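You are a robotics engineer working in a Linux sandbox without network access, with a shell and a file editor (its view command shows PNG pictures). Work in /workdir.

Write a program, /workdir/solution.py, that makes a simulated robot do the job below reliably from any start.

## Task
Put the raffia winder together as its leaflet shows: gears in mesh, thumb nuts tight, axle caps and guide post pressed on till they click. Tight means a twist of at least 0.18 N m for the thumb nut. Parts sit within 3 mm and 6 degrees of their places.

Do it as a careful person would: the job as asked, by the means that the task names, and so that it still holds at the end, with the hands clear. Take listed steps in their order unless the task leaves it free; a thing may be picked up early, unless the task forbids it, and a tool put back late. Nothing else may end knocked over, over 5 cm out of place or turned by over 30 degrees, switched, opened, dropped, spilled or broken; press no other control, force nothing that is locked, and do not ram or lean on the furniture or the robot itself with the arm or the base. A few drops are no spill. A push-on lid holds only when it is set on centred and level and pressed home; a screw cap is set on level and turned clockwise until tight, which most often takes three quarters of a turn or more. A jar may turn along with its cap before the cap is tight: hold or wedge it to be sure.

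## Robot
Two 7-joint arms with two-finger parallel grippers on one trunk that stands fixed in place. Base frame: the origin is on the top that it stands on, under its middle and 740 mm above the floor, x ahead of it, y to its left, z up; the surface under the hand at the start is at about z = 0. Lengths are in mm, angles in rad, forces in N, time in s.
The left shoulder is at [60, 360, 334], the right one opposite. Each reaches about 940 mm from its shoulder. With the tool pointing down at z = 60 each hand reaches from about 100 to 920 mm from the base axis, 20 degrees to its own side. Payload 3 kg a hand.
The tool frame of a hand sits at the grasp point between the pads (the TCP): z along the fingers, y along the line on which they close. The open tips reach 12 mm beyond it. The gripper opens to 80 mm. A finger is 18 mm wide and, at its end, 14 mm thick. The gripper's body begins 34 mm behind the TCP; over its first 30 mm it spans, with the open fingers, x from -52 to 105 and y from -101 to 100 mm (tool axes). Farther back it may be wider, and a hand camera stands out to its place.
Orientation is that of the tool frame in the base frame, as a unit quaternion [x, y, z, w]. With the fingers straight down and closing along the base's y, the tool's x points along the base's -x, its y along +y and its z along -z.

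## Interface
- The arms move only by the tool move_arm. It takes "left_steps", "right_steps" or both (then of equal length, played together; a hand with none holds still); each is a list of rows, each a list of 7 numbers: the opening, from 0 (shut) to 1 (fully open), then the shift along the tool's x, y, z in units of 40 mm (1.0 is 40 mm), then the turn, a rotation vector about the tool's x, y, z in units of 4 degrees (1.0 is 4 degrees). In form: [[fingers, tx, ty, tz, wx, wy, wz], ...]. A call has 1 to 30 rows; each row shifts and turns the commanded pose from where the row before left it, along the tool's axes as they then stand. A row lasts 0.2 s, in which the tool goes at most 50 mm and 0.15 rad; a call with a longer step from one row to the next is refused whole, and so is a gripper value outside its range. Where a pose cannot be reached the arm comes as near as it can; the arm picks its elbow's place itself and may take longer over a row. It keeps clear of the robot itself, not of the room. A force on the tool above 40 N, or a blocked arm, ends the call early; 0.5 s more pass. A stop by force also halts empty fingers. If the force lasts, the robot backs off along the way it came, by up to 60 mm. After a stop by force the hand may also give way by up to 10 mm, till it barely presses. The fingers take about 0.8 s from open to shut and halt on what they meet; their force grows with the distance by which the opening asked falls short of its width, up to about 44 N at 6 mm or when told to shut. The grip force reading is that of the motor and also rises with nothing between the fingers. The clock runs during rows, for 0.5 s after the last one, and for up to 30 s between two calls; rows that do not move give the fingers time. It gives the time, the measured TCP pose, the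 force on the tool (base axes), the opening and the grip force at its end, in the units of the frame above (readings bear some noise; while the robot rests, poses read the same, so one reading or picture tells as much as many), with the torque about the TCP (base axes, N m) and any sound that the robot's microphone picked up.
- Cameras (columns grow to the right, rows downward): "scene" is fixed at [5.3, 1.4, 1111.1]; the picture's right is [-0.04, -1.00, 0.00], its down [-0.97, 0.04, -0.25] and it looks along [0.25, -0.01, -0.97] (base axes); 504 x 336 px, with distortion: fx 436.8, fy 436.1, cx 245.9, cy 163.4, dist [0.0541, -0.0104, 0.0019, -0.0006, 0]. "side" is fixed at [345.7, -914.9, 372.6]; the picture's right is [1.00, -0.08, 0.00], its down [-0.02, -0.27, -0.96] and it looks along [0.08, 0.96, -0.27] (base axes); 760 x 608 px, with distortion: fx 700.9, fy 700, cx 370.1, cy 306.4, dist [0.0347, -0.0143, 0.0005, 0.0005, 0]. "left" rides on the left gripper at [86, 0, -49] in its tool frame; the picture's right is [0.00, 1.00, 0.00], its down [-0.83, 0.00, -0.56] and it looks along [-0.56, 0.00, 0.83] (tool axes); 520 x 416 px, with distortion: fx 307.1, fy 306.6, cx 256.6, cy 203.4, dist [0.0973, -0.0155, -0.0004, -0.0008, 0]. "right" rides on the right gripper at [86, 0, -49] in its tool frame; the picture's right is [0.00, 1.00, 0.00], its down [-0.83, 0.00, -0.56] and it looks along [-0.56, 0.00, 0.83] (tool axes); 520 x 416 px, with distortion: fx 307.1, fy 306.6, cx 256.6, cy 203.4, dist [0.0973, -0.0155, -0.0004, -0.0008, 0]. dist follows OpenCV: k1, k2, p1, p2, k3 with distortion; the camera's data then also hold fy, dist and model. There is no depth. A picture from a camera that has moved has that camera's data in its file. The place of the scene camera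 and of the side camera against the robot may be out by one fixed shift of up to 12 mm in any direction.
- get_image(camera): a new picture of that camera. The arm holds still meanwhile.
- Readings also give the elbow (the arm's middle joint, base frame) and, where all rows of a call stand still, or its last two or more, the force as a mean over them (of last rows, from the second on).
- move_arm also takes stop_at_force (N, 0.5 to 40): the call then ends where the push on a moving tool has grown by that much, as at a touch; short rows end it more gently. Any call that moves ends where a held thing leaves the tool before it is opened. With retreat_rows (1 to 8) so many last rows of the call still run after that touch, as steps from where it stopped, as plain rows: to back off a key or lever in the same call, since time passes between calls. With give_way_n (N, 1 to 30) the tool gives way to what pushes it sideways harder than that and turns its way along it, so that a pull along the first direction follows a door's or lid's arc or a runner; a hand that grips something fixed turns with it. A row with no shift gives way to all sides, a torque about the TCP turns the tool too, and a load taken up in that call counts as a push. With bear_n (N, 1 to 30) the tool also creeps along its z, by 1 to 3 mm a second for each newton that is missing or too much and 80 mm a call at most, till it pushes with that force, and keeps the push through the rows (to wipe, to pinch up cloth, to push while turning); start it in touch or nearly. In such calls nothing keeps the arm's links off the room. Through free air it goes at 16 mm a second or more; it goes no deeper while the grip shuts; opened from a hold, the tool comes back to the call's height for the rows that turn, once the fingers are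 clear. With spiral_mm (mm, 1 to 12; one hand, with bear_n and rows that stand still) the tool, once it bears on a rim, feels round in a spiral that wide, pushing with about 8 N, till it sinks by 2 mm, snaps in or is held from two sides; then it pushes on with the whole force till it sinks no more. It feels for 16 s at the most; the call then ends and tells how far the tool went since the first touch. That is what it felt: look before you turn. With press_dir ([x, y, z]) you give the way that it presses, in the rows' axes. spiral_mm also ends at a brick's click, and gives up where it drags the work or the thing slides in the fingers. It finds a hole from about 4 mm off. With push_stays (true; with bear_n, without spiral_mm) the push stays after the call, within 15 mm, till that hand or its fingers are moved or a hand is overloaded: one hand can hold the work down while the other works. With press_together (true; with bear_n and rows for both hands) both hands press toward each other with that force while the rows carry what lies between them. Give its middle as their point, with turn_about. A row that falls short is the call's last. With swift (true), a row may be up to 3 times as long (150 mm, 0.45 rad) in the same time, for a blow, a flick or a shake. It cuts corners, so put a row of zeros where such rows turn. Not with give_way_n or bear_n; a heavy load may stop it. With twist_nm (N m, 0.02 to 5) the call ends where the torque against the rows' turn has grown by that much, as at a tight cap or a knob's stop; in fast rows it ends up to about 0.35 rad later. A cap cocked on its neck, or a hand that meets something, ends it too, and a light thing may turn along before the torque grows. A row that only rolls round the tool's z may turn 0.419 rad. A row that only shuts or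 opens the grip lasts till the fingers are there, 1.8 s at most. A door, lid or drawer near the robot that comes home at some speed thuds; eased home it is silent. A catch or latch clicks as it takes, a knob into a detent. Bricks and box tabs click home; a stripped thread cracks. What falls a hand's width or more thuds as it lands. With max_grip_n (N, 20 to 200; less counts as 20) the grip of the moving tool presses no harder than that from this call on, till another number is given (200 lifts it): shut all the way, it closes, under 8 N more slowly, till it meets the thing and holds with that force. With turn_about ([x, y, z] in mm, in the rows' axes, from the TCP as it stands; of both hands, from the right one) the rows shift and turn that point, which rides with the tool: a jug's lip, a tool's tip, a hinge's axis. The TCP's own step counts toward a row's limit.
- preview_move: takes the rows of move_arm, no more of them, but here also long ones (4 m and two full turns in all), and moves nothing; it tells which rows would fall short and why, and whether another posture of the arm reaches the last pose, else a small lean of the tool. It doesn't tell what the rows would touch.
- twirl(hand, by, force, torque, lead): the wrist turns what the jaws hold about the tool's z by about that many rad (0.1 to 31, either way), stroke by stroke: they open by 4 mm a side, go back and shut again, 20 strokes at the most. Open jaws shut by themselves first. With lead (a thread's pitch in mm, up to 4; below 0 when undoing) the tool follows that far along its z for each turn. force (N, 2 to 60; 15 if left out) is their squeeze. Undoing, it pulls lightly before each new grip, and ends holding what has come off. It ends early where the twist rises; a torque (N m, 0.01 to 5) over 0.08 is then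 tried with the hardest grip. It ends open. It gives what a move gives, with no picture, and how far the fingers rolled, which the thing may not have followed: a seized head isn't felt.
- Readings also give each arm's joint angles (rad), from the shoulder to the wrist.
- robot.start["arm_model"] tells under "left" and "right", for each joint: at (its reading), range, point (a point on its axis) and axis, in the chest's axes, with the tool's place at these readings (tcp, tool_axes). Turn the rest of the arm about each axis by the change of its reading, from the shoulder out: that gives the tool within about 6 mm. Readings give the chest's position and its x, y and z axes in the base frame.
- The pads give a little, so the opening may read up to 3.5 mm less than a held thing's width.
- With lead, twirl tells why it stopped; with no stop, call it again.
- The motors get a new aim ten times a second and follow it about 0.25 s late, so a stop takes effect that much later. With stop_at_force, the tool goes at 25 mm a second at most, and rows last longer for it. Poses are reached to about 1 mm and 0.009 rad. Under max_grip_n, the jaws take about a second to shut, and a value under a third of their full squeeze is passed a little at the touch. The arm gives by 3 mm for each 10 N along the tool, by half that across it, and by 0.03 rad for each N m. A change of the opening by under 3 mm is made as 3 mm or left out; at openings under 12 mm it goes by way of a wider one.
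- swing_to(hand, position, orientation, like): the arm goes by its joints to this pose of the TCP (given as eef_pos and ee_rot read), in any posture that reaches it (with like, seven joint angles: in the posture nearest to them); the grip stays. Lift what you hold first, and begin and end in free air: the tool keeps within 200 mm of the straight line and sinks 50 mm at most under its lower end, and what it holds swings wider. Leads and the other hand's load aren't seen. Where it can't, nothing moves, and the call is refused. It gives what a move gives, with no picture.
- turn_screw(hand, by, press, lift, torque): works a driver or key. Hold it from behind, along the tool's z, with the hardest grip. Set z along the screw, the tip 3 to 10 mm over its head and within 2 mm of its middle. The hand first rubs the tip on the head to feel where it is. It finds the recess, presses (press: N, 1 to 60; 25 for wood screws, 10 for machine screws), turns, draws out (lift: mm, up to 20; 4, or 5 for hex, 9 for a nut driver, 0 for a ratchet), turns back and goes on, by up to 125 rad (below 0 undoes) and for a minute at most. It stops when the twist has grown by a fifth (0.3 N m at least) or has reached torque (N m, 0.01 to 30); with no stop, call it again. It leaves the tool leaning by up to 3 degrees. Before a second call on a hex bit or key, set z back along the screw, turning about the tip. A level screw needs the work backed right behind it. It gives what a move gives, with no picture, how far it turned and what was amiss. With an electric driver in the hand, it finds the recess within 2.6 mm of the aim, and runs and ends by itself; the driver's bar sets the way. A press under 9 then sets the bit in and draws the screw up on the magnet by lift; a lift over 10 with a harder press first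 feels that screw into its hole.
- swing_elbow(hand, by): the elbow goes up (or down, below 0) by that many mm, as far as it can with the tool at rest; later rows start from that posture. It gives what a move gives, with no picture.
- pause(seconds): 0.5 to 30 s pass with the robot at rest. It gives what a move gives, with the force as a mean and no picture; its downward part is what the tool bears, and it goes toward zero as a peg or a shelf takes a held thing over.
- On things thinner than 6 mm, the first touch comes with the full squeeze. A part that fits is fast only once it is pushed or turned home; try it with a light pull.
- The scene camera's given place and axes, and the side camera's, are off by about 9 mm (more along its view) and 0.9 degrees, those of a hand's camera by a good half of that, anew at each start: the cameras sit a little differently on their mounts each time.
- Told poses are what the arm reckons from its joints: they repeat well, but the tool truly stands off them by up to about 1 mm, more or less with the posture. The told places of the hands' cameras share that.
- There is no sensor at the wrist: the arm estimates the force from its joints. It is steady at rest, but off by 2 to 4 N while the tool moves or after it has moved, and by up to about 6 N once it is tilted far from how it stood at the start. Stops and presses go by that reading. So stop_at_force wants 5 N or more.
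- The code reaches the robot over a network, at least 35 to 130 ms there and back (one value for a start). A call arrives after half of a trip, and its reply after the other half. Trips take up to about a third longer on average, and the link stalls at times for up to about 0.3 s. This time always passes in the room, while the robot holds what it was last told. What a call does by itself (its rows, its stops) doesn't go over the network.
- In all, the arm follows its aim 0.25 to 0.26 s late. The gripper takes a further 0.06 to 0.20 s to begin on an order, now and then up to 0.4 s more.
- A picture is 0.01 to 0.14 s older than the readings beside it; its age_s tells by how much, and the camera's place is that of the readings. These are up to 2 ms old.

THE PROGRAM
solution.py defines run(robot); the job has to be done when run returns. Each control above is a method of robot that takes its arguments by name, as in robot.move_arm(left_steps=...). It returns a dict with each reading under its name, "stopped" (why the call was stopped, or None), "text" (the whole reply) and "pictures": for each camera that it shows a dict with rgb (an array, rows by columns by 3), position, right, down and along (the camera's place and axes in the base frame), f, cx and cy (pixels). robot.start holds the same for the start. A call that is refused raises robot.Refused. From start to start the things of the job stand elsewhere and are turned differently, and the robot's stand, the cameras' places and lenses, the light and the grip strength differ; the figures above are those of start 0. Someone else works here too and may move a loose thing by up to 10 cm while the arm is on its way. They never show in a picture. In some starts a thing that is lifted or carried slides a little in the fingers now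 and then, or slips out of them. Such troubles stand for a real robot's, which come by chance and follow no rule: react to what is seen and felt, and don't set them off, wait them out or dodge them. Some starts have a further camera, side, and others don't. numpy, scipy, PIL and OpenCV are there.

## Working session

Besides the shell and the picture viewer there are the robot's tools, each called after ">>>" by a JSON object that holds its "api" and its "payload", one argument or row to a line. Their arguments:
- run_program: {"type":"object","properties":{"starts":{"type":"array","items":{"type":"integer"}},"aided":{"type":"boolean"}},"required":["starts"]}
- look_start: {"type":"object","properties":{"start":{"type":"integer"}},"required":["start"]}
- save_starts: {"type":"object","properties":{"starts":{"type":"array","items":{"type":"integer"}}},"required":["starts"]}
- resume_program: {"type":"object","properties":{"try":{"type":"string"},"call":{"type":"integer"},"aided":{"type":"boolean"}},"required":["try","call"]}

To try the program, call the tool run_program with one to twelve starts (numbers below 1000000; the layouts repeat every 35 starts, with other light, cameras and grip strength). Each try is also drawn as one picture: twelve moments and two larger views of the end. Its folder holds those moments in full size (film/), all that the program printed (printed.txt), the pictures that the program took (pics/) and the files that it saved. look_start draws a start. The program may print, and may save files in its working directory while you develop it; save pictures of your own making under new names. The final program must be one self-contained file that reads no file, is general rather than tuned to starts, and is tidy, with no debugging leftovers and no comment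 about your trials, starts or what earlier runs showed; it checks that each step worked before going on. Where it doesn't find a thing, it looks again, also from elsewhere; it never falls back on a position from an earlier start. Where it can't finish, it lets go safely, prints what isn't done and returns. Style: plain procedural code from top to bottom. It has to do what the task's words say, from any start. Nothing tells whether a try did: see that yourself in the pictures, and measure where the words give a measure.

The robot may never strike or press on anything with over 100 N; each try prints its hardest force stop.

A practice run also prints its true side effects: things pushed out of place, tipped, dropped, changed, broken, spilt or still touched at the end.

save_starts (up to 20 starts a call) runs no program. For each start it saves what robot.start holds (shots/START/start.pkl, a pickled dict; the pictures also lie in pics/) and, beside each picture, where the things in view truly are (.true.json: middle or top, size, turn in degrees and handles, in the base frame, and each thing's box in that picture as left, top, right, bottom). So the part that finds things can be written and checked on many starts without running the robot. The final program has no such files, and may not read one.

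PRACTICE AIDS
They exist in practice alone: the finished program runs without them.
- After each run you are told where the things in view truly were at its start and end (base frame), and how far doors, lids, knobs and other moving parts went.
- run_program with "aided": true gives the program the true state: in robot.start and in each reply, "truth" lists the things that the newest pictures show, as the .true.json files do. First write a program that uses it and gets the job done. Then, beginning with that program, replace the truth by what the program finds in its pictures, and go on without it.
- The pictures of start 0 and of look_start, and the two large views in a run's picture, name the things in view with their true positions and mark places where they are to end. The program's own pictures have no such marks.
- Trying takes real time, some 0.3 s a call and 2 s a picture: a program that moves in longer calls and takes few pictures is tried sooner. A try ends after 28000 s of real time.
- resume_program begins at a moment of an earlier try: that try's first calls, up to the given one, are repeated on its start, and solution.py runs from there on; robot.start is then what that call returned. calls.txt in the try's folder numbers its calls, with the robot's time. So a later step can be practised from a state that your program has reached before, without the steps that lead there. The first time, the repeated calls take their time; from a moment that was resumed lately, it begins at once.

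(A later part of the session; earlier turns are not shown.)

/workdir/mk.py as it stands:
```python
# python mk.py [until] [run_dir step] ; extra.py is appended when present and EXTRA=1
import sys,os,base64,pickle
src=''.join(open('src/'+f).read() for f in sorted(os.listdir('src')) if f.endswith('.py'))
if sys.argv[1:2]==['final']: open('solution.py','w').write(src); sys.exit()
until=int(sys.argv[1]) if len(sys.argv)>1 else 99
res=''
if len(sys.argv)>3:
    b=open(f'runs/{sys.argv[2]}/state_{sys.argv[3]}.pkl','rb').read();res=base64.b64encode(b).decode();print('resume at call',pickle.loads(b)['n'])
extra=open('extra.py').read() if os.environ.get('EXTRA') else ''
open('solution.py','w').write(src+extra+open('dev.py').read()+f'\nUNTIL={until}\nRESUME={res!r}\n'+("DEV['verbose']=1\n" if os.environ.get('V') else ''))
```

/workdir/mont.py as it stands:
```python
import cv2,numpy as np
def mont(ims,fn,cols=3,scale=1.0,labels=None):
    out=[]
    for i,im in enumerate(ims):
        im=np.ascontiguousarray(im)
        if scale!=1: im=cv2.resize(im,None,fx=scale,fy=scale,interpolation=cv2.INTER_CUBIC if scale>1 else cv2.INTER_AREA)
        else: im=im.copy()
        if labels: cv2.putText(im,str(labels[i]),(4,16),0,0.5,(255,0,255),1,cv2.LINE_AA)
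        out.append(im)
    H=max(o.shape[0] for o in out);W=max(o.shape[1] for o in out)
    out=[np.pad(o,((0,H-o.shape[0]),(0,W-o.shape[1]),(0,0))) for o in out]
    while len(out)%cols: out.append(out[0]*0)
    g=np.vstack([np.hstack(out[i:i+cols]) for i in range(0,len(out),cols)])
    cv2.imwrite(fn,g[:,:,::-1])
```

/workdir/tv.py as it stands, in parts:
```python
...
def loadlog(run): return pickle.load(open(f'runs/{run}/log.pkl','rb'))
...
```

```bash
cd /workdir; cat src/g_steps.py; cat dev.py; cat extra_drop.py; cat extra_lay.py; cat pr.sh
```

```text
# ------------------------------------------------------------------------------ fitting the parts

def job_for(place, height, yaws=range(0, 360, 15), along=None, **more):
    """Where a part is to sit: on the pin at this place of the base, its underside at this height."""
    top = PINS[place][1] if place in PINS else 18
    seats = [compose(state['kit']['right'], upright([0, along or place, height], yaw)) for yaw in yaws]
    return dict(seats=seats, tip=top, entry=top, lowest=top - PALM_ROOM, slack=3, tilts=(0, 12, 25)) | more


def seat_for(hand, seat):
    """A seat as the given hand finds it."""
    return compose(state['kit'][hand], compose(inverse(state['kit']['right']), seat))


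def bring_over(hand, job):
    """Takes the held part to just above its pin and measures part and base there; gives the seat, or None."""
    load = state['load'][hand]
    for _, seat in seat_options(hand, load, job, cloud_of(all_things()), {})[:5]:
        seat = seat_for(hand, seat)
        if travel(hand, hover(seat, load['grip'], job)):
            view = look(hand)
            check_grip(hand, view)
            held = dict(kind=load['kind'], pose=compose(view['tool'], load['grip']))
            kit, _ = fit_pose([view], 'base', state['kit'][hand], np.array([0.5, 0.5, 0.2, 0, 0, 0.1]),
                              state['fitted'] + state['loose'] + [held])
            return compose(kit, compose(inverse(state['kit'][hand]), seat))
    return None


def underside(hand):
    return placed(tool_pose(hand), state['load'][hand]['grip'][0])[2]


def lower(hand, seat, job):
    """Feels the held part down its pin, circling on the tip and turning on teeth or a square; tells if it is down."""
    grip, twists, spirals = state['load'][hand]['grip'], list(job.get('twists', ())), [2.5, 4]
    above = compose(shifted(seat, UP * (job['entry'] + 4 - seat[0][2])), inverse(grip))
    move(hand, [hover(seat, grip, job)], step=12)
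    if not move(hand, [above], step=5, rest=1, stop_at_force=14)['stopped']:
        settle(hand, above)
    depth = tool_at(seat, grip, job['lowest'] + 1.5)[0][2]
    while tool_pose(hand)[0][2] > depth + job['slack']:
        tool = tool_pose(hand)
        move(hand, [shifted(tool, UP * (depth - 1.5 - tool[0][2]))], step=3, stop_at_force=14)
        part = compose(tool_pose(hand), grip)
        if tool_pose(hand)[0][2] < depth + job['slack']:
            break
        if part[0][2] < job['entry'] - 4 and twists:
            lifted = [shifted(part, 3 * UP), (part[0] + 3 * UP, turn(z=twists.pop(0)) @ seat[1])]
            move(hand, [compose(pose, inverse(grip)) for pose in lifted], step=12, rest=1)
        elif spirals:
            move(hand, [], rest=2, bear_n=9, spiral_mm=spirals.pop(0), press_dir=(-UP @ tool[1]).tolist())
        else:
            move(hand, [shifted(tool_pose(hand), UP * (job['tip'] + 14 - underside(hand)))], step=10)
            return False
    return True


def rolls(opening, *angles):
    """Rows that only roll the tool; positive angles are clockwise from above."""
    return [[opening / 80, 0, 0, 0, 0, 0, angle / 4] for angle in angles]


def screw(hand, seat):
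    """Spins a thumb nut down with a light grip, then turns it with a firm one; tells whether it has got tight.

    It is tight when the twist ends two strokes running.
    """
    end = seat[0] + UP * (TIPS - 2), turn(z=-48) @ tool_pose(hand)[1]
    spin = 3 * (rolls(34, 0, -24, -24, -24, -24) + rolls(22.5, 0, 24, 24, 24, 24))
    regrip = rolls(34, 0, -24, -24, 0, 0, 6, 6, 0) + rolls(0, 0, 0, 0)
    state['opening'][hand], jams = 34, 0

    def play(rows, **options):
        stopped = str(call('move_arm', **{hand + '_steps': rows}, **options)['stopped'] or '')
        empty = grip_width(hand) < 15
        if stopped or options:
            set_opening(hand, 34)
            move(hand, [end])
        return 'empty' if empty else 'tight' if 'torque' in stopped else 'jammed' if stopped else 'free'

    if move(hand, [end], stop_at_force=20)['stopped']:
        return False
    for spins in (8, 1, 1, 1, 1, 2, 2):
        results = [play(spin) for _ in range(spins)]
        for _ in range(2):
            results += [play(regrip), play(rolls(0, *[3] * 12), twist_nm=TIGHT)]
        jams += results.count('jammed')
        if results.count('tight') == 2 or 'empty' in results or jams > 2:
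            break
    return results.count('tight') == 2


def press(hand):
    """Presses the held cap or post on, the second time harder, until it clicks."""
    for force in (22, 34):
        if not state['clicked']:
            move(hand, [shifted(tool_pose(hand), -20 * UP)], step=2, stop_at_force=force)
            move(hand, [], rest=2)


def push_home(hand, top):
    """Presses on the top of a cap or the post with the shut fingertips until it clicks."""
    cloud, now = cloud_of(all_things()), tool_pose(hand)[1]
    above = min(((top + UP * (TIPS + 20), tool_axes(yaw)) for yaw in range(0, 360, 15)), key=lambda pose: (
        pose_cost(hand, shifted(pose, -24 * UP), 0, cloud) + np.linalg.norm(turn_vector(now.T @ pose[1])) / 90))
    state['loose'].append(dict(kind='cap', pose=upright(top - height_of('cap') * UP)))
    arrived = travel(hand, above, 0)
    state['loose'].pop()
    for _ in range(2):
        if arrived and not state['clicked']:
            move(hand, [shifted(above, -42 * UP)], step=4, stop_at_force=39)
            move(hand, [above], step=10, rest=1)
    move(hand, [shifted(tool_pose(hand), 25 * UP)], step=20)
    set_opening(hand, 40)


def on_pin(view, kind, seat, rises):
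    """The pose, so far above its seat, at which a view best shows a part on its pin, and its outline's match."""
    yaws = np.linspace(-180, 180, 9) / SHAPES[kind]['teeth'] if 'teeth' in SHAPES[kind] else [0]
    pose, _ = search_pose([view], kind, seat, mesh([0], [0], rises), yaws, all_things())
    freedom = np.array([0.4, 0.4, 0.5, 0, 0, 4 * ('period' in SHAPES[kind])])
    return fit_pose([view], kind, pose, freedom, all_things())


def stuck_on_pin(view, kind, seat):
    """Whether a view shows a part that has stayed above its seat; if so, it is listed as one to be picked up."""
    pose, match = on_pin(view, kind, seat, range(5, 30))
    if match > SURE:
        state['loose'].append(dict(kind=kind, pose=pose, score=match, eye=view['camera'][0]))
        state['to find'].discard(kind)
    return match > SURE


def confirm(hand, kind, seat):
    """Looks whether a part sits on its seat, if need be also from elsewhere, and lists it as fitted if so."""
    views = []
    for side in (None, 0, -80):
        view = look(hand) if side is None else view_of(seat[0], 220, side, (0, -12, 12, 28))
        if view:
            views.append(view)
            pose, match = on_pin(view, kind, seat, range(-2, 3))
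            higher, higher_match = on_pin(view, kind, seat, range(6, 19))
            if match > 0.25 and (match > higher_match - 0.1 or higher[0][2] < seat[0][2] + 4):
                state['fitted'].append(dict(kind=kind, pose=pose, score=match))
                return True
    if not any(stuck_on_pin(view, kind, seat) for view in views):
        note_fall(kind, seat[0])
    return False


def put_back(hand):
    """Leaves whatever a hand holds on the nearest free place of the table."""
    load = state['load'][hand]
    if load:
        part = dict(kind=load['kind'], pose=compose(tool_pose(hand), load['grip']))
        set_down(hand, best_spots(part, hand, load, part['pose'][0], lambda left: 0)[1])


def deliver(hand, job):
    """Takes the held part down its pin and lets go; gives where it is, or None if it has had to be put back."""
    for _ in range(2):
        seat = bring_over(hand, job)
        if seat and lower(hand, seat, job):
            if state['load'][hand]['kind'] in PRESSED:
                press(hand)
            return upright(seat[0], yaw_of(let_go(hand)['pose'][1]))
    put_back(hand)
    return None


def caught_by_pin(hand, load, job):
    """The seat of a part that has slipped right above its pin and dropped onto it, or None."""
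    seat = seat_for(hand, job['seats'][0])
    if np.linalg.norm((compose(tool_pose(hand), load['grip'])[0] - seat[0])[:2]) < 8:
        set_opening(hand, min(load['width'] + 8, 80))
        rise(hand, job['tip'])
        view = look(hand)
        if on_pin(view, load['kind'], seat, range(-2, 3))[1] > SURE:
            state['to find'].discard(load['kind'])
            return seat
        stuck_on_pin(view, load['kind'], seat)
    return None


def install(kind, job):
    """One attempt to take a part from the table to its seat; tells whether it sits there."""
    hand = fetch(kind, job)
    state['clicked'], load = False, state['load'][hand]
    try:
        seat = deliver(hand, job)
    except Slip:
        seat = caught_by_pin(hand, load, job)
        if not seat:
            raise
    if not seat:
        return False
    tight = kind != 'nut' or screw(hand, seat)
    rise(hand, max(job['tip'], seat[0][2] + height_of(kind)))
    seat = shifted(seat, -UP * job.get('sinks', 0))
    if kind in PRESSED and not state['clicked']:
        push_home(hand, seat[0] + UP * height_of(kind))
    if not confirm(hand, kind, seat):
        return False
    if not tight or kind in PRESSED and not state['clicked']:
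        raise Trouble(f'the {kind} does not ' + ('click' if tight else 'get tight'))
    return True


def fit(kind, job):
    """Fits a part, beginning anew if it jams or is lost on the way."""
    for _ in range(8):
        try:
            if install(kind, job):
                return
        except Slip as slip:
            print(f'Looking for it again: {slip}.')
    raise Trouble(f'the {kind} does not get to its seat')


def yaw_on_base(kind):
    part = next(part for part in state['fitted'] if part['kind'] == kind)
    return yaw_of(state['kit']['right'][1].T @ part['pose'][1])


def meshing_yaws(kind, neighbour):
    """The yaws at which a gear's gaps take the teeth of the gear before it."""
    own, other = (360 / SHAPES[gear]['teeth'] for gear in (kind, neighbour))
    phase = (yaw_on_base(neighbour) + 90) / other
    return 90 + (0.5 - phase + np.arange(SHAPES[kind]['teeth'])) * own


def job_of(kind, place):
    if kind in ('bush', 'spool'):
        return job_for(place, 18)
    if kind == 'small gear':
        return job_for(place, 28, [90, -90])
    if kind == 'middle gear':
        return job_for(place, 28, meshing_yaws(kind, 'small gear'), twists=(2.5, -2.5, 5, -5, 7.5, -7.5, 10, -10))
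    if kind == 'large gear':
        yaws = [yaw for yaw in meshing_yaws(kind, 'middle gear') if abs(wrap(yaw, 90)) <= 9]
        return job_for(place, 28, yaws, twists=(2, -2, 4, -4, 6, -6, 8, -8))
    if kind == 'pillar':
        return job_for(place, 18, entry=52.5)
    if kind == 'guard':
        return job_for(place, 46, [0], along=-53, entry=52.5, lowest=0)
    if kind == 'nut':
        return job_for(place, 58, tilts=(0,), swing=(-48, 48), slack=1.6, sinks=6)
    if kind == 'wheel':
        return job_for(place, 53.7, [-90 + wrap(yaw_on_base('large gear'), 90)], twists=(2, -2, 4, -4, 6, -6))
    if kind == 'reel':
        return job_for(place, 53.5, entry=126, twists=(12, 24, 36, 48, 60, 72, 84))
    if kind == 'core':
        return job_for(place, 59, entry=106)
    if kind == 'flange':
        return job_for(place, 107)
    if kind == 'cap':
        return job_for(place, PINS[place][1] - 8, tilts=(0,), lowest=0, sinks=4.5)
    return job_for(place, 4, tilts=(0,), entry=13, sinks=4)


STEPS = [('bush', TALL_AXLE), ('bush', SHORT_AXLE), ('bush', MEDIUM_AXLE), ('small gear', TALL_AXLE),
         ('middle gear', SHORT_AXLE), ('large gear', MEDIUM_AXLE), ('pillar', NEAR_STUD), ('pillar', FAR_STUD),
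         ('guard', TALL_AXLE), ('nut', FAR_STUD), ('nut', NEAR_STUD), ('wheel', MEDIUM_AXLE), ('reel', TALL_AXLE),
         ('core', TALL_AXLE), ('flange', TALL_AXLE), ('cap', TALL_AXLE), ('cap', MEDIUM_AXLE), ('spool', WOODEN_PIN),
         ('post', POST_HOLE)]


def begin(robot):
    state.clear()
    state.update({'robot': robot, 'reading': robot.start, 'fitted': [], 'last seen': {}, 'no good': [], 'mount': {},
                  'fix': dict.fromkeys(HANDS, np.zeros(6)), 'opening': dict.fromkeys(HANDS, 80), 'clicked': False,
                  'load': dict.fromkeys(HANDS), 'parked': dict.fromkeys(HANDS, False), 'fallen': set(),
                  'to find': set()})
    for hand in HANDS:
        state['mount'][hand] = compose(inverse(tool_pose(hand)), make_view(robot.start['pictures'][hand])['told'])


def run(robot):
    begin(robot)
    try:
        survey()
        for kind, place in STEPS:
            fit(kind, job_of(kind, place))
        print('The winder is put together.')
    except (Trouble, robot.Refused) as trouble:
        print(f'Stopped: {trouble}. Not fitted:', ', '.join(kind for kind, _ in STEPS[len(state['fitted']):]))
    for hand, action in itertools.product(HANDS, (put_back, park)):
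        try:
            action(hand)
        except (Trouble, robot.Refused) as trouble:
            print(f'While clearing the {hand} hand: {trouble}.')


# DEV ONLY
import pickle, base64, traceback, time
np.set_printoptions(suppress=True, precision=1, linewidth=200)
DEV = dict(n=0, log=[], tag='', cpu=0)
NAME={'brass bush':'bush','hand wheel':'wheel','card core':'core','top flange':'flange','small raffia spool':'spool','thumb nut':'nut','gear guard':'guard'}
def say(*a):
    with open('dev.txt', 'a') as f: print(f'[{DEV["n"]}]', *a, file=f)
def _wrap(name, after=None, before=None):
    f = globals().get(name)
    if f is None: return
    def g(*a, **k):
        pre = before(*a, **k) if before else None
        r = f(*a, **k)
        if after: after(r, pre, *a, **k)
        return r
    globals()[name] = g
def _truth(kind, near):
    T = DEV.get('truth') or []
    T = T['things'] if isinstance(T, dict) else T
    L = [x for x in T if NAME.get(x['name'], x['name']) == kind]
    if not L: return None
    x = min(L, key=lambda x: np.linalg.norm(np.array(x['centre']) - near))
    return x
def _err(kind, pose):
    x = _truth(kind, pose[0])
    if x is None: return ''
    c = placed(pose, [0, 0, height_of(kind) / 2])
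    s = f'err {c - np.array(x["centre"])} tilt {x["tilt"]}'
    if 'period' in SHAPES[kind]:
        s += f' yawerr {wrap(yaw_of(pose[1]) - x["yaw"] - (11.25 if kind == "middle gear" else 90 if kind == "guard" else 0), 360 / SHAPES[kind].get("teeth", 2 if kind=="guard" else 4)):.1f}'
    return s
def _call(r, pre, control, **k):
    DEV['n'] += 1
    if control == 'get_image':
        DEV['truth'] = r.get('truth')
        DEV['log'].append(dict(name=f'{DEV["n"]} {DEV["tag"]}', hand=k['camera'], pic=r['pictures'][k['camera']], truth=r.get('truth'),
                               r={a: b for a, b in state['reading'].items() if a != 'pictures'},
                               state=pickle.dumps({a: b for a, b in state.items() if a not in ('robot', 'reading')})))
    elif control == 'preview_move':
        if 'every row' not in r['text']: say('PREVIEW', r['text'][:160].replace('\n', ' '))
    else:
        extra = [l for l in r['text'].split('\n') if not l.startswith(('left_', 'right_', 't:', 'chest', 'left joints', 'right joints', 'stop', 'truth'))]
        h = k.get('hand') or ('left' if 'left_steps' in k else 'right')
        if r['stopped'] or extra or DEV.get('verbose'):
            say(' ', control[:5], h[0], tool_pose(h)[0], 'F', np.array(r[h + '_force']), 'Mz', r[h + '_moment'][2], 'w', r[h + '_grip_width'], '|', (r['stopped'] or '')[11:95], '|', ' '.join(extra)[:300])
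        if abs(r[h + '_joint angles'][2]) > 0.9 and abs(DEV.get('q3' + h, 0)) <= 0.9: say('ELBOW', h, np.array(r[h + '_joint angles']), r[h + '_elbow'])
        DEV['q3' + h] = r[h + '_joint angles'][2]
def _d(h, t):
    c = to_polar(h, t); return f'{h[0]}{c[1]:.0f} y{c[3]:.0f} t{c[4]:.0f} ro{c[5]:.0f}'
_wrap('call', _call)
_wrap('pick_up', lambda r, pre, part, hand, tool: say('pick', part['kind'], part['pose'][0], _d(hand, tool), 'score', round(part['score'], 2), r, *(['LEAN', round(lean_of(part['kind'], part['pose']))] if lean_of(part['kind'], part['pose']) > 3 else []), 'w', grip_width(hand), _err(part['kind'], part['pose'])))
def _cg(r, pre, hand, view):
    load = state['load'][hand]
    if not load: return
    say('grip', np.round(r, 2), 'moved', load['grip'][0] - pre[0], turn_vector(load['grip'][1] @ pre[1].T), _err(load['kind'], compose(view['tool'], load['grip'])))
_wrap('check_grip', _cg, lambda hand, view: state['load'][hand]['grip'])
_wrap('bring_over', lambda r, pre, hand, job: say('over', _d(hand, tool_pose(hand)), *(('seat', r[0], 'shift', (r[0] - job['seats'][0][0])) if r else ('NONE',))))
_wrap('lower', lambda r, pre, hand, seat, job: say('lowered', r, round(underside(hand), 1), 'off', (placed(tool_pose(hand), state['load'][hand]['grip'][0]) - seat[0])[:2]))
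def _conf(r, pre, hand, kind, seat):
    say('confirm', r, 'seat yaw', round(yaw_of(seat[1]), 1))
_wrap('on_pin', lambda r, pre, view, kind, seat, rises: say('on pin', r[0][0] - seat[0], 'yaw', round(yaw_of(r[0][1]), 1), 'match', round(r[1], 2), _err(kind, r[0])))
_wrap('confirm', _conf)
_wrap('set_down', lambda r, pre, hand, job: say('set down', r, tool_pose(hand)[0], _d(hand, tool_pose(hand))))
_wrap('find_long', lambda r, pre, views, kind, *a: say('find long', len(views), middle_of(kind, r[0]), half_length(kind, r[0]), round(r[1], 2), round(lean_of(kind, r[0])), _err(kind, r[0])))
_wrap('shove', lambda r, pre, part: say('shove', r, part['kind']))
_wrap('stuck_on_pin', lambda r, *a: say('stuck', r))
_wrap('caught_by_pin', lambda r, *a: say('caught', bool(r)))
_wrap('search_for', lambda r, pre, kinds: len(kinds) == 1 and say('found', [(p['pose'][0].round().tolist(), round(lean_of(p['kind'], p['pose'])), round(float(p['score']), 2), _err(p['kind'], p['pose'])) for p in loose(kinds[0])]), lambda kinds: say('search', [k for k in kinds if missing(k) > 0], [(p['kind'], round(p['score'], 2)) for p in state['loose'] if p['score'] < SURE]))
_wrap('calibrate_hand', lambda r, pre, hand, kit: say('calib', hand, r[0], r[1][0], round(yaw_of(r[1][1]), 2), len(r[2])))
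_wrap('survey', lambda r, pre: say('survey', 'leaflet', [local(state['kit']['right'], f['pose'][0]) for f in state['fixed'] if f['kind'] == 'leaflet'], ' '.join(f'{p["kind"]}:{p["score"]:.2f}' for p in state['loose'])))
def _save(i):
    pickle.dump(dict({a: b for a, b in state.items() if a not in ('robot', 'reading')}, n=DEV['n'], i=i), open(f'state_{i}.pkl', 'wb'))
def _fit_before(kind, *a):
    i = len(state['fitted']); _save(i); DEV['tag'] = kind
    say('=====', i, kind, 't', state['reading']['t'])
    if i >= UNTIL: raise KeyboardInterrupt
_wrap('fit', None, _fit_before)
_run = run
def run(robot):
    global survey, STEPS
    if RESUME:
        saved = pickle.loads(base64.b64decode(RESUME))
        DEV['n'] = saved.pop('n'); STEPS = STEPS[saved.pop('i'):]
        survey = lambda: state.update({'fallen': set(), 'to find': set(), **saved})
        def _begin(robot): state.update(robot=robot, reading=robot.start, clicked=False)
        globals()['begin'] = _begin
    try:
        _run(robot)
    except KeyboardInterrupt:
        pass
    except Exception:
        print(traceback.format_exc()[-1500:])
    finally:
        say('end t', state['reading']['t'], 'cpu', round(time.process_time()))
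        pickle.dump(DEV['log'], open('log.pkl', 'wb'))

# DEV: lets parts go in mid-carry
DROPS = {'bush': 3, 'pillar': 2, 'nut': 2, 'cap': 2}
_travel = travel
def travel(hand, goal, opening=None):
    load = state['load'][hand]
    key = load and (load['kind'], len(state['fitted']))
    if load and DROPS.get(load['kind']) and load['standing'] and key not in DEV.setdefault('dropped', []):
        DEV['dropped'].append(key)
        DROPS[load['kind']] -= 1
        rng = np.random.default_rng(int(abs(state['kit']['left'][0][0]) * 1000) + len(state['fitted']))
        cloud = cloud_of(all_things())
        poses = next(routes(hand, tool_pose(hand), goal, grip_width(hand), cloud, load), None)
        if poses:
            k = int(rng.uniform(0, 0.8) * len(poses))
            if k: move(hand, poses[:k])
            here = tool_pose(hand); polar = to_polar(hand, here); tilt = 0
            for tilt in (rng.uniform(45, 70), 45, -35, 30):
                pose = from_polar(hand, [*polar[:4], tilt, 0])
                if strain(hand, pose) < 5 and gaps(hand, pose, 60, cloud, 10, load).min() > 10:
                    move(hand, [pose]); break
            say('DROP', load['kind'], tool_pose(hand)[0], 'kit', local(state['kit'][hand], tool_pose(hand)[0]), round(tilt))
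            set_opening(hand, min(load['width'] + 14, 80)); set_opening(hand, 0)
    return _travel(hand, goal, opening)

# DEV: lays small parts on their sides and takes pictures of them
def lay(kind, n):
    global END_TILTS
    keep = END_TILTS
    parts = [p for p in loose(kind) if standing(p)]
    options = [(c, h, t, p) for p in parts for c, h, t in grip_options(p, (-28, 45, 53)) if abs(to_polar(h, t)[4]) > 20]
    for c, hand, tool, part in sorted(options, key=lambda o: o[0])[:3]:
        END_TILTS = (62,) if to_polar(hand, tool)[4] < 0 else (-28,)
        if pick_up(part, hand, tool):
            load = state['load'][hand]; load['standing'] = False
            jobs = best_spots(part, hand, load, part['pose'][0], lambda left: 0)[1]
            set_down(hand, jobs)
            END_TILTS = keep
            return state['last seen'][kind].copy()
    END_TILTS = keep
_survey = survey
def survey():
    _survey()
    for n, kind in enumerate(LAY):
        DEV['tag'] = 'lay'
        place = lay(kind, n)
        say('LAID', kind, place)
        if place is None: continue
        if PICTURES:
            state['fixed'].append(dict(kind='core', pose=upright(place - 25 * UP)))
            DEV['tag'] = f'lying {kind} {place[0]:.0f} {place[1]:.0f}'
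            for d, y in ((300, 0), (200, 50), (200, -50), (260, -80), (160, 10)):
                view_of(place, d, y)
        else:
            search_for([state['to find'].pop()])
    if PICTURES: raise KeyboardInterrupt
LAY = ['nut', 'cap', 'pillar', 'bush', 'nut', 'cap']; PICTURES = False
f=runs/$1/dev.txt; [ -f $f ] || f=runs/$1/printed.txt
sed 's/the force on the tool changed by as much as was asked[^|]*/FORCE /; s/move_ //; s/ | *| *$//; s/ | $//; s/row [0-9]* ([a-z]* hand): //; s/it sank and bears again[^|]*/SANK /; s/the [a-z]* tool went since the first touch/went/; s/  */ /g; s/\[ /[/g' $f | grep -v 'swing .*out of reach' | cut -c1-${2:-170}
```

```bash
cd /workdir; export OMP_NUM_THREADS=1 OPENBLAS_NUM_THREADS=1 PYTHONPATH=.:$PYTHONPATH; ls runs | tail -20; python mk.py 9 031_start29 8; sh pr.sh 031_start29 | tail -30
```

```text
029_start64
029_start79
030_start20
030_start21
030_start22
030_start24
030_start25
030_start26
031_start19
031_start27
031_start28
031_start29
031_start3
031_start30
031_start31
031_start32
031_start33
031_start34
031_start56
031_start61
resume at call 203
[169] confirm True seat yaw 89.2
[169] ===== 6 pillar t 306.6
[175] pick pillar [275. 9.3 -0. ] r428 y60 t12 ro0 score 0.87 True w 17.3 err [-1. 0.3 -0.1] tilt 0
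[179] grip 0.79 moved [0.9 -0.1 -0.2] [0. -0. -0.] err [0.3 1.3 0.1] tilt 0
[179] over r538 y7 t12 ro0 seat [384.5 67.9 18.1] shift [-0.3 0.5 0.1]
[183] r [385.9 69.6 77.9] F [-0.6 -0.3 0.1] Mz -0.09 w 17.3 | FORCE
[184] r [385.9 69.2 43.2] F [-0.9 0.8 -0.1] Mz 0.01 w 17.2 | SANK | went: [0.4, -0.5, -34.6]
[184] lowered True 17.3 off [0.6 -0.2]
[187] on pin [0.2 -0.1 -0.1] yaw -59.8 match 0.71 err [-0.4 0.7 -0.1] tilt 0
[187] on pin [0.1 -0.3 5.7] yaw -59.8 match 0.33 err [-0.5 0.6 5.7] tilt 0
[187] confirm True seat yaw -59.8
[187] ===== 7 pillar t 338.1
[193] pick pillar [296.9 272.9 -0.2] r676 y21 t0 ro0 score 0.81 True w 17.1 err [-0.1 0.9 -0.3] tilt 0
[196] grip 0.72 moved [0.9 -0. -0.6] [-0. -0.1 -0. ] err [-0.1 0.5 -0.1] tilt 0
[196] over r389 y26 t1 ro0 seat [384.3 -142.7 18.2] shift [-0.3 -0. 0.2]
[199] r [385.3 -141.4 76. ] F [1.4 1.4 0.4] Mz -0.01 w 17.1 | FORCE
[200] r [385.6 -141.9 41.6] F [-2.5 0.8 2.6] Mz 0.07 w 16.8 | SANK | went: [0.6, 0.0, -34.1]
[200] lowered True 17.7 off [1. 0.2]
[203] on pin [0.6 0.6 0.4] yaw -29.6 match 0.85 err [-0.1 0.9 0.6] tilt 0
[203] on pin [0.3 0.1 5.3] yaw -29.6 match 0.47 err [-0.5 0.4 5.5] tilt 0
[203] confirm True seat yaw -29.6
[203] ===== 8 guard t 365.9
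[210] pick guard [485.9 15.2 12.3] r541 y52 t-0 ro-4 score 1 False w 55.6 err [-14.1 0.2 -0.2] tilt 0 yawerr -0.0
[216] pick guard [485. 16.7 12.2] r538 y52 t0 ro-0 score 1 True w 43.7 err [-0. -0.3 -0.3] tilt 0 yawerr -0.5
[218] r [469.1 -31.4 170.3] F [0.1 -1. 0.7] Mz -0.05 w 0.0 | the held thing left the tool; the commanded pose is now the meas
[218] caught False
[218] search ['guard'] []
[221] find guard [451.3 15.5 0.6] 0.9 0 
[221] found [([451.0, 15.0, 1.0], 0, 0.9, '')]
[223] end t 433.1 cpu 117
```

>>> {"api": "resume_program", "payload": {
  "try": "031_start29",
  "call": 203,
  "aided": true
}}

```text
start 29: the program ran to its end; ended at 562 s after 61 calls; force stops 0; side effects: none; picture: runs/032_start29/film.png
truly, at the start (base frame, mm): brass bush middle [298.0, 149.0, 5.0], turned -153.0 degrees; brass bush middle [470.0, -131.0, 5.0], turned 3.0 degrees; brass bush middle [449.0, 73.0, 5.0], turned 126.0 degrees; large gear middle [143.0, -195.0, 20.0], turned -4.0 degrees; small gear middle [240.0, -106.0, 20.0], turned -161.0 degrees; middle gear middle [214.0, 20.0, 9.0], turned 15.0 degrees; pillar middle [297.0, 272.0, 14.0], turned 10.0 degrees; pillar middle [276.0, 9.0, 14.0], turned 159.0 degrees; gear guard middle [500.0, 15.0, 15.0], turned -90.0 degrees; hand wheel middle [350.0, -408.0, 20.0], turned -174.0 degrees; reel middle [458.0, 339.0, 27.0], turned -93.0 degrees; card core middle [229.0, 210.0, 24.0], turned 109.0 degrees; top flange middle [281.0, 377.0, 9.0], turned 99.0 degrees; small raffia spool middle [468.0, 470.0, 25.0], turned -127.0 degrees; thumb nut middle [417.0, -337.0, 7.0], turned 15.0 degrees; thumb nut middle [411.0, -267.0, 7.0], turned 114.0 degrees
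truly, at the end (base frame, mm): brass bush middle [385.0, 13.0, 23.0], turned 158.0 degrees; brass bush middle [385.0, -80.0, 23.0], turned 21.0 degrees; brass bush middle [385.0, -26.0, 23.0], turned 62.0 degrees; large gear middle [385.0, -80.0, 48.0], turned -6.0 degrees; small gear middle [385.0, 13.0, 48.0], turned -96.0 degrees; middle gear middle [385.0, -26.0, 37.0], turned -17.0 degrees; pillar middle [385.0, -142.0, 32.0], turned -14.0 degrees; pillar middle [385.0, 67.0, 32.0], turned 97.0 degrees; gear guard middle [384.0, -38.0, 49.0], turned -90.0 degrees; hand wheel middle [350.0, -408.0, 20.0], turned -174.0 degrees; reel middle [458.0, 339.0, 27.0], turned -93.0 degrees; card core middle [229.0, 210.0, 24.0], turned 109.0 degrees; top flange middle [281.0, 377.0, 9.0], turned 99.0 degrees; small raffia spool middle [468.0, 470.0, 25.0], turned -127.0 degrees; thumb nut middle [417.0, -337.0, 7.0], turned 15.0 degrees; thumb nut middle [411.0, -267.0, 7.0], turned 114.0 degrees
Looking for it again: the guard slipped from the fingers.
```

```bash
cd /workdir; sh pr.sh 032_start29 | tail -40
```

```text
[203] ===== 8 guard t 366.0
[210] pick guard [486. 15.4 12.4] r541 y52 t-0 ro-4 score 1 False w 55.6 err [-14. 0.4 -0.1] tilt 0 yawerr -0.0
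[216] pick guard [484.6 16.3 12.4] r538 y52 t0 ro-0 score 1 True w 43.7 err [-0.4 0.3 -0.1] tilt 0 yawerr 0.3
[218] r [468.6 -31.9 170.2] F [-0.4 1.2 1.8] Mz -0.03 w 1.3 | the held thing left the tool; the commanded pose is now the meas
[218] caught False
[218] search ['guard'] []
[227] find long 3 [450.7 19.8 2.9] [-0.6 120. -0.1] 0.86 0 err [-0.3 -0.2 -0.1] tilt 180 yawerr 0.3
[227] found [([451.0, 20.0, 0.0], 0, 1.0, 'err [-0.3 -0.2 -0.1] tilt 180 yawerr 0.3')]
[236] shove True guard
[236] search ['guard'] []
[249] find long 3 [451.4 -160.5 2.8] [-1.2 120. 0.1] 0.84 0 err [-0.6 0.5 -0.2] tilt 180 yawerr -0.4
[249] found [([451.0, -160.0, 0.0], 0, 1.0, 'err [-0.6 0.5 -0.2] tilt 180 yawerr -0.4')]
[255] pick guard [451.2 -160.8 0.3] r425 y68 t-0 ro-0 score 1 True w 43.7 err [-0.8 0.2 -0.2] tilt 180 yawerr -0.4
[258] grip 0.63 moved [0.5 -0. -0.1] [-0. -0.1 -0. ] err [-1.1 -0. 1.1] tilt 180 yawerr 0.4
[258] over r434 y49 t-0 ro-0 seat [384.7 -37.6 46. ] shift [-0. 0. 0.]
[261] lowered True 47.1 off [-0.2 -0.2]
[264] on pin [-0.9 -0.4 1.5] yaw -0.0 match 0.93 err [-0.3 -0.1 1. ] tilt 180 yawerr -0.0
[264] on pin [-0.9 0.2 3.8] yaw 0.0 match 0.82 err [-0.3 0.6 3.3] tilt 180 yawerr 0.0
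[264] confirm True seat yaw -0.1
[264] ===== 9 nut t 561.9
[264] end t 561.9 cpu 86
```

View /workdir/runs/032_start29/film.png

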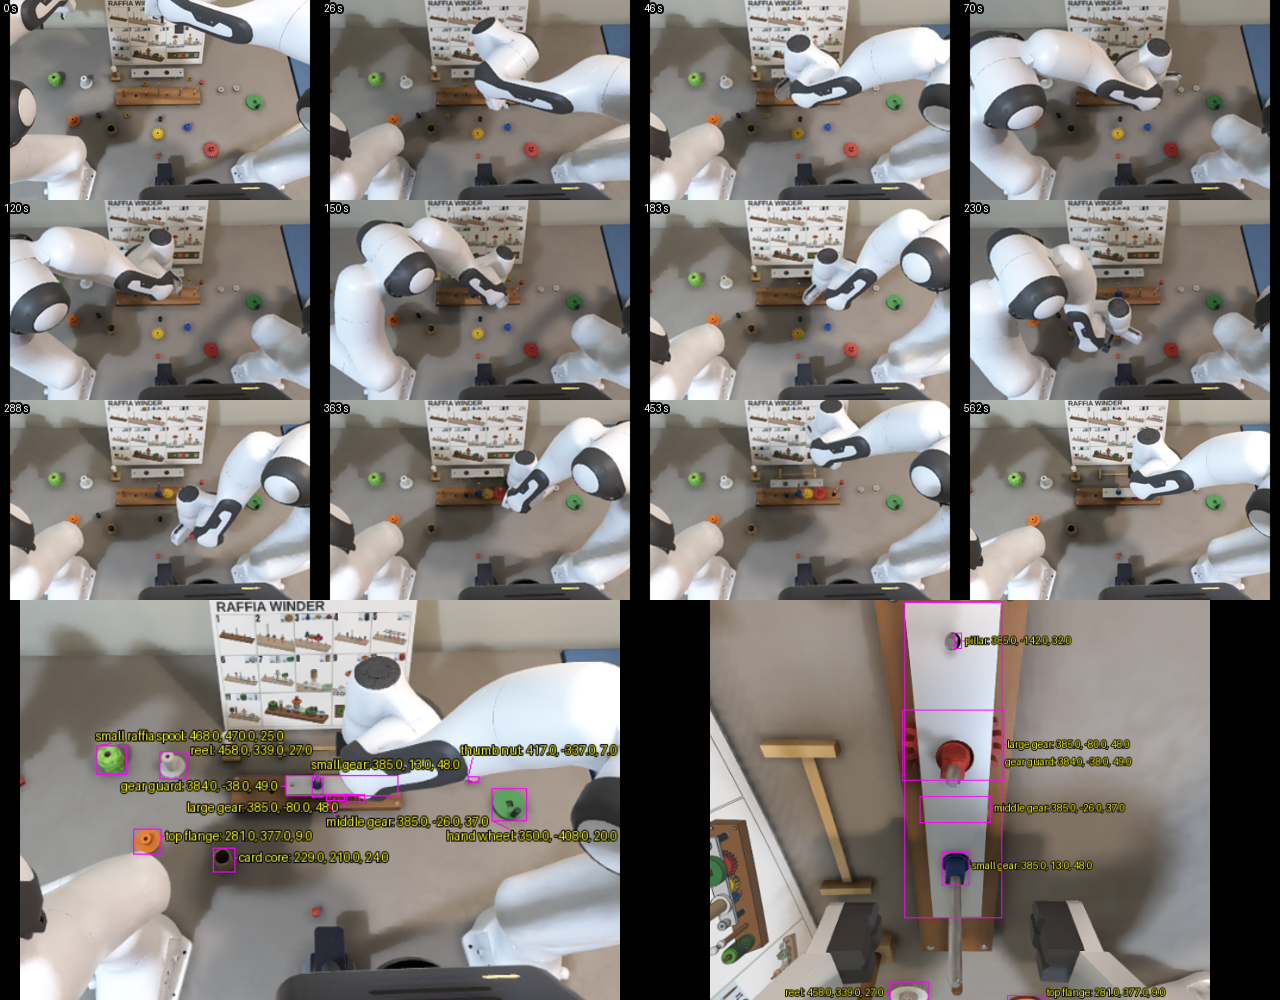

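```bash
cd /workdir; ls runs/032_start29/pics | tail -30; cat tv.py | head -60
```

```text
238_right.json
238_right.png
241_right.json
241_right.png
249_right.json
249_right.png
258_right.json
258_right.png
261_right.json
261_right.png
264_right.json
264_right.png
282_right.json
282_right.png
285_right.json
285_right.png
289_right.json
289_right.png
293_right.json
293_right.png
299_right.json
299_right.png
305_right.json
305_right.png
import os,pickle,json,time,sys
exec(''.join(open('src/'+f).read() for f in sorted(os.listdir('src')) if f.endswith('.py')))
from mont import mont
np.set_printoptions(suppress=True,precision=2,linewidth=200)
def truth(s):
    return json.load(open(f'shots/{s%35}/pics/000_scene.true.json'))['things']
def truekit(s):
    g=[x for x in truth(s) if x['name']=='gear guard'][0];R=turn(z=g['yaw']+90)
    return np.array([*g['centre'][:2],0])-R@[115,0,0],R
def toolpose(r,h): return np.array(r[h+'_eef_pos'],float),Rotation.from_quat(r[h+'_ee_rot']).as_matrix()
def lview(l):
    h=l['hand']
    v=make_view(l['pic']) if h=='scene' else make_view(l['pic'],toolpose(l['r'],h),l['r'][h+'_grip_width'])
    v['rgb']=l['pic']['rgb'];v['name']=l['name'];v['hand']=h;return v
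def draw(v,X,scale=1,col=(0,255,0),im=None):
    if im is None: im=cv2.resize(v['rgb'],None,fx=scale,fy=scale,interpolation=cv2.INTER_CUBIC)
    for u in project(v,X): cv2.circle(im,(int(round((u[0]+.5)*scale-.5)),int(round((u[1]+.5)*scale-.5))),int(scale>1.4),col,-1)
    return im
def drawthing(v,kind,pose,scale=1,im=None,col=(0,255,0)):
    return draw(v,placed(pose,edges_in(v,kind,pose)[0]),scale,col,im)
NAME={'brass bush':'bush','hand wheel':'wheel','card core':'core','top flange':'flange','small raffia spool':'spool','thumb nut':'nut','gear guard':'guard'}
def trueparts(T):
    out=[]
    for x in T:
        k=NAME.get(x['name'],x['name'])
        if k in SHAPES: out.append(dict(kind=k,pose=upright([*x['centre'][:2],x['foot_top_z'][0]],x['yaw']+(11.25 if k=='middle gear' else 90 if k=='guard' else 0)),tilt=x['tilt']))
    return out
def loadlog(run): return pickle.load(open(f'runs/{run}/log.pkl','rb'))
def sview(l,final=None):
    """view as the program saw it, with state restored"""
    state.clear(); state.update(pickle.loads(l['state'])); state['reading']=l['r']
    if final: state['fix']=final['fix']
    h=l['hand']; v=make_view(l['pic'],opening=l['r'][h+'_grip_width']); v['tool']=compose(v['told'],inverse(state['mount'][h]))
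    v=corrected(v,state['fix'][h]); v['rgb']=l['pic']['rgb']; v['name']=l['name']; v['hand']=h; return v
def nview(run,l):
    """view with state restored and the camera calibrated anew"""
    F=pickle.load(open('fix24.pkl','rb'));s=int(run.split('start')[1])
    if not run.startswith('024'): return sview(l)
    v=sview(l,dict(fix={h:F[s,h][0] for h in HANDS}));state['kit']={h:F[s,h][1] for h in HANDS};return v
def crop(v,im,centre,scale,half=110):
    u=(project(v,np.array(centre))*scale).astype(int);h=int(half*scale)
    im=np.pad(im,((h,h),(h,h),(0,0)));u=np.clip(u,0,[im.shape[1]-2*h,im.shape[0]-2*h]);return im[u[1]:u[1]+2*h,u[0]:u[0]+2*h]
def nearest_truth(l,kind,pos):
    T=l['truth'];T=T['things'] if isinstance(T,dict) else T or []
    T=[x for x in T if NAME.get(x['name'],x['name'])==kind]
    return min(T,key=lambda x:np.linalg.norm(np.array(x['centre'])-pos)) if T else None
```

```bash
cd /workdir; export OMP_NUM_THREADS=1 OPENBLAS_NUM_THREADS=1 PYTHONPATH=.:$PYTHONPATH; cat > t.py <<'E'
from tv import *
L=loadlog('032_start29')
print([l['name'] for l in L])
ims=[L[1]['pic']['rgb'],L[-3]['pic']['rgb'],L[-2]['pic']['rgb'],L[-1]['pic']['rgb']]
im=np.vstack([np.hstack(ims[:2]),np.hstack(ims[2:])])
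cv2.imwrite('v/a.png',cv2.resize(im,None,fx=1.3,fy=1.3)[...,::-1])
print([x for x in (L[-1]['truth']['things'] if isinstance(L[-1]['truth'],dict) else L[-1]['truth']) if 'guard' in x['name']])
E
python t.py
```

```text
['206 guard', '213 guard', '221 guard', '224 guard', '227 guard', '243 guard', '246 guard', '249 guard', '252 guard', '258 guard', '264 guard']
[{'name': 'gear guard', 'centre': [384.0, -38.0, 49.0], 'size': [240.0, 44.0, 5.0], 'yaw': -90.0, 'tilt': 180, 'foot_top_z': [47.0, 52.0]}]
```

View /workdir/v/a.png

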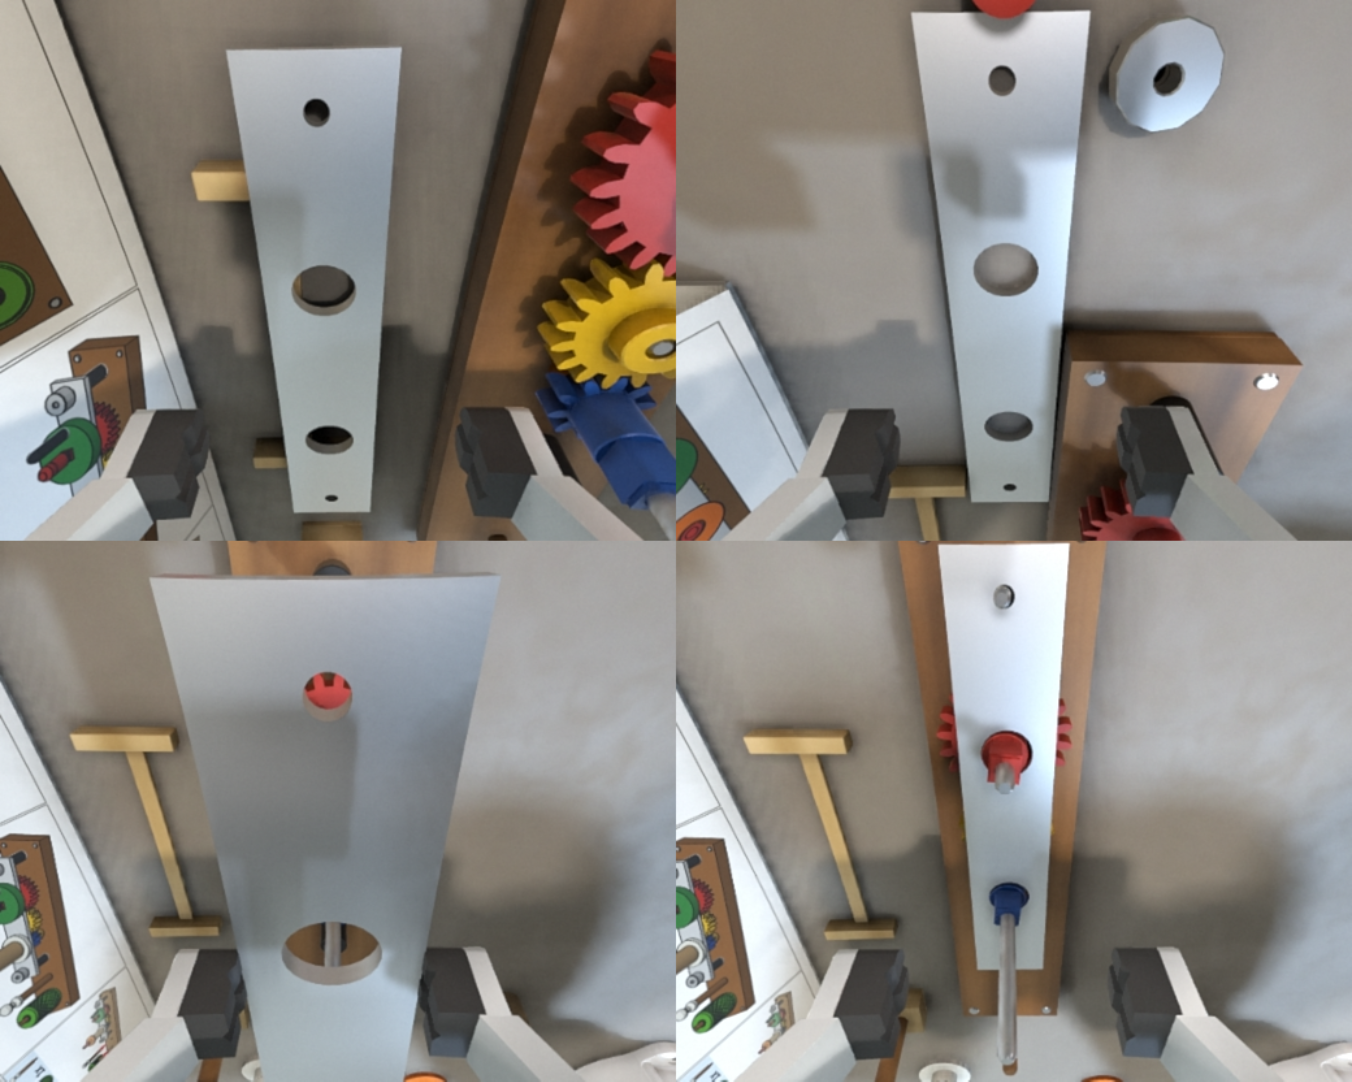

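```bash
cd /workdir; export OMP_NUM_THREADS=1 OPENBLAS_NUM_THREADS=1 PYTHONPATH=.:$PYTHONPATH; python mk.py 99 031_start3 18
```

```text
resume at call 482
```

>>> {"api": "resume_program", "payload": {
  "try": "031_start3",
  "call": 482,
  "aided": true
}}

```text
start 3: the program ran to its end; ended at 1321 s after 82 calls; force stops 1, the hardest at 40 N; side effects: none; picture: runs/033_start3/film.png
truly, at the start (base frame, mm): brass bush middle [214.0, -291.0, 5.0], turned 56.0 degrees; brass bush middle [227.0, -22.0, 5.0], turned -132.0 degrees; brass bush middle [233.0, -201.0, 5.0], turned 157.0 degrees; large gear middle [354.0, -610.0, 20.0], turned 156.0 degrees; small gear middle [273.0, -248.0, 20.0], turned -4.0 degrees; middle gear middle [282.0, -399.0, 9.0], turned -148.0 degrees; pillar middle [174.0, -239.0, 14.0], turned 157.0 degrees; pillar middle [445.0, -220.0, 14.0], turned -72.0 degrees; gear guard middle [500.0, -235.0, 15.0], turned -90.0 degrees; hand wheel middle [606.0, -570.0, 20.0], turned -180.0 degrees; reel middle [344.0, 64.0, 27.0], turned -70.0 degrees; card core middle [156.0, -150.0, 24.0], turned 156.0 degrees; top flange middle [450.0, 90.0, 9.0], turned 62.0 degrees; small raffia spool middle [148.0, -53.0, 25.0], turned 139.0 degrees; thumb nut middle [446.0, -320.0, 7.0], turned 73.0 degrees; thumb nut middle [420.0, -489.0, 7.0], turned 133.0 degrees
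truly, at the end (base frame, mm): brass bush middle [385.0, -330.0, 23.0], turned 22.0 degrees; brass bush middle [385.0, -237.0, 23.0], turned 172.0 degrees; brass bush middle [385.0, -276.0, 23.0], turned 111.0 degrees; large gear middle [385.0, -330.0, 48.0], turned -176.0 degrees; small gear middle [385.0, -237.0, 48.0], turned 95.0 degrees; middle gear middle [385.0, -276.0, 37.0], turned 131.0 degrees; pillar middle [385.0, -393.0, 32.0], turned -173.0 degrees; pillar middle [385.0, -183.0, 32.0], turned -6.0 degrees; gear guard middle [386.0, -288.0, 49.0], turned -90.0 degrees; hand wheel middle [385.0, -330.0, 74.0], turned -86.0 degrees; reel middle [385.0, -237.0, 80.0], turned -86.0 degrees; card core middle [386.0, -236.0, 83.0], turned 126.0 degrees; top flange middle [385.0, -237.0, 115.0], turned 17.0 degrees; small raffia spool middle [385.0, -87.0, 43.0], turned 58.0 degrees; thumb nut middle [385.0, -183.0, 59.0], turned 173.0 degrees; thumb nut middle [385.0, -393.0, 59.0], turned 176.0 degrees
Looking for it again: the post slipped from the fingers.
The winder is put together.
```

```bash
cd /workdir; sh pr.sh 033_start3 | tail -50
```

```text
[482] ===== 18 post t 1074.6
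[488] r [485.2 -44.5 149.6] F [-2. 0.7 0.8] Mz -0.08 w 0.0 | the held thing left the tool; the commanded pose is now the meas
[488] search ['post'] []
[497] find long 3 [419.8 66.6 8.4] [13.9 44.1 6.7] 0.24 82 
[506] find long 3 [458.8 -268.1 19. ] [46.7 0.4 -0.3] 0.16 90 
[517] find long 3 [418.8 67. 10.7] [15.7 43.7 5.5] 0.44 83 
[517] found [([403.0, 23.0, 5.0], 83, 1.0, '')]
[528] pick post [404.5 24.3 5.9] r595 y19 t45 ro0 score 1 False LEAN 81 w 34.0 
[531] pick post [408.9 23.8 6.3] r595 y20 t35 ro0 score 1 False LEAN 82 w 34.0 
[531] search ['post'] []
[543] find long 3 [428.9 64.7 10.5] [16.1 43.7 4.1] 0.42 85 
[543] found [([413.0, 21.0, 6.0], 85, 1.0, '')]
[549] pick post [412.4 19.9 6.6] l462 y-76 t-28 ro0 score 1 True LEAN 86 w 20.7 
[552] grip 0.93 moved [-1.8 0. -1.6] [0. -2.8 0.1] 
[552] over l596 y70 t58 ro-0 seat [384.8 -136.9 3.9] shift [-0.1 0.1 -0.1]
[555] l [393.1 -135.2 96.9] F [-0.1 2.1 -0.1] Mz 0.4 w 20.7 | FORCE
[556] l [395.1 -134.5 80.2] F [-0.6 0.9 0.6] Mz 0.17 w 20.7 | SANK | went: [1.6, 0.6, -16.5]
[556] lowered True -5.5 off [0.3 0.2]
[557] l [396.8 -134.3 65.1] F [1.2 4.5 12.9] Mz 0.32 w 14.8 | | heard: snap
[561] on pin [-0. 0.3 0.7] yaw -166.5 match 0.89 
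[561] on pin [0.1 0.3 3.5] yaw -166.5 match 0.85 
[561] confirm True seat yaw -166.5
[564] end t 1320.9 cpu 122
```

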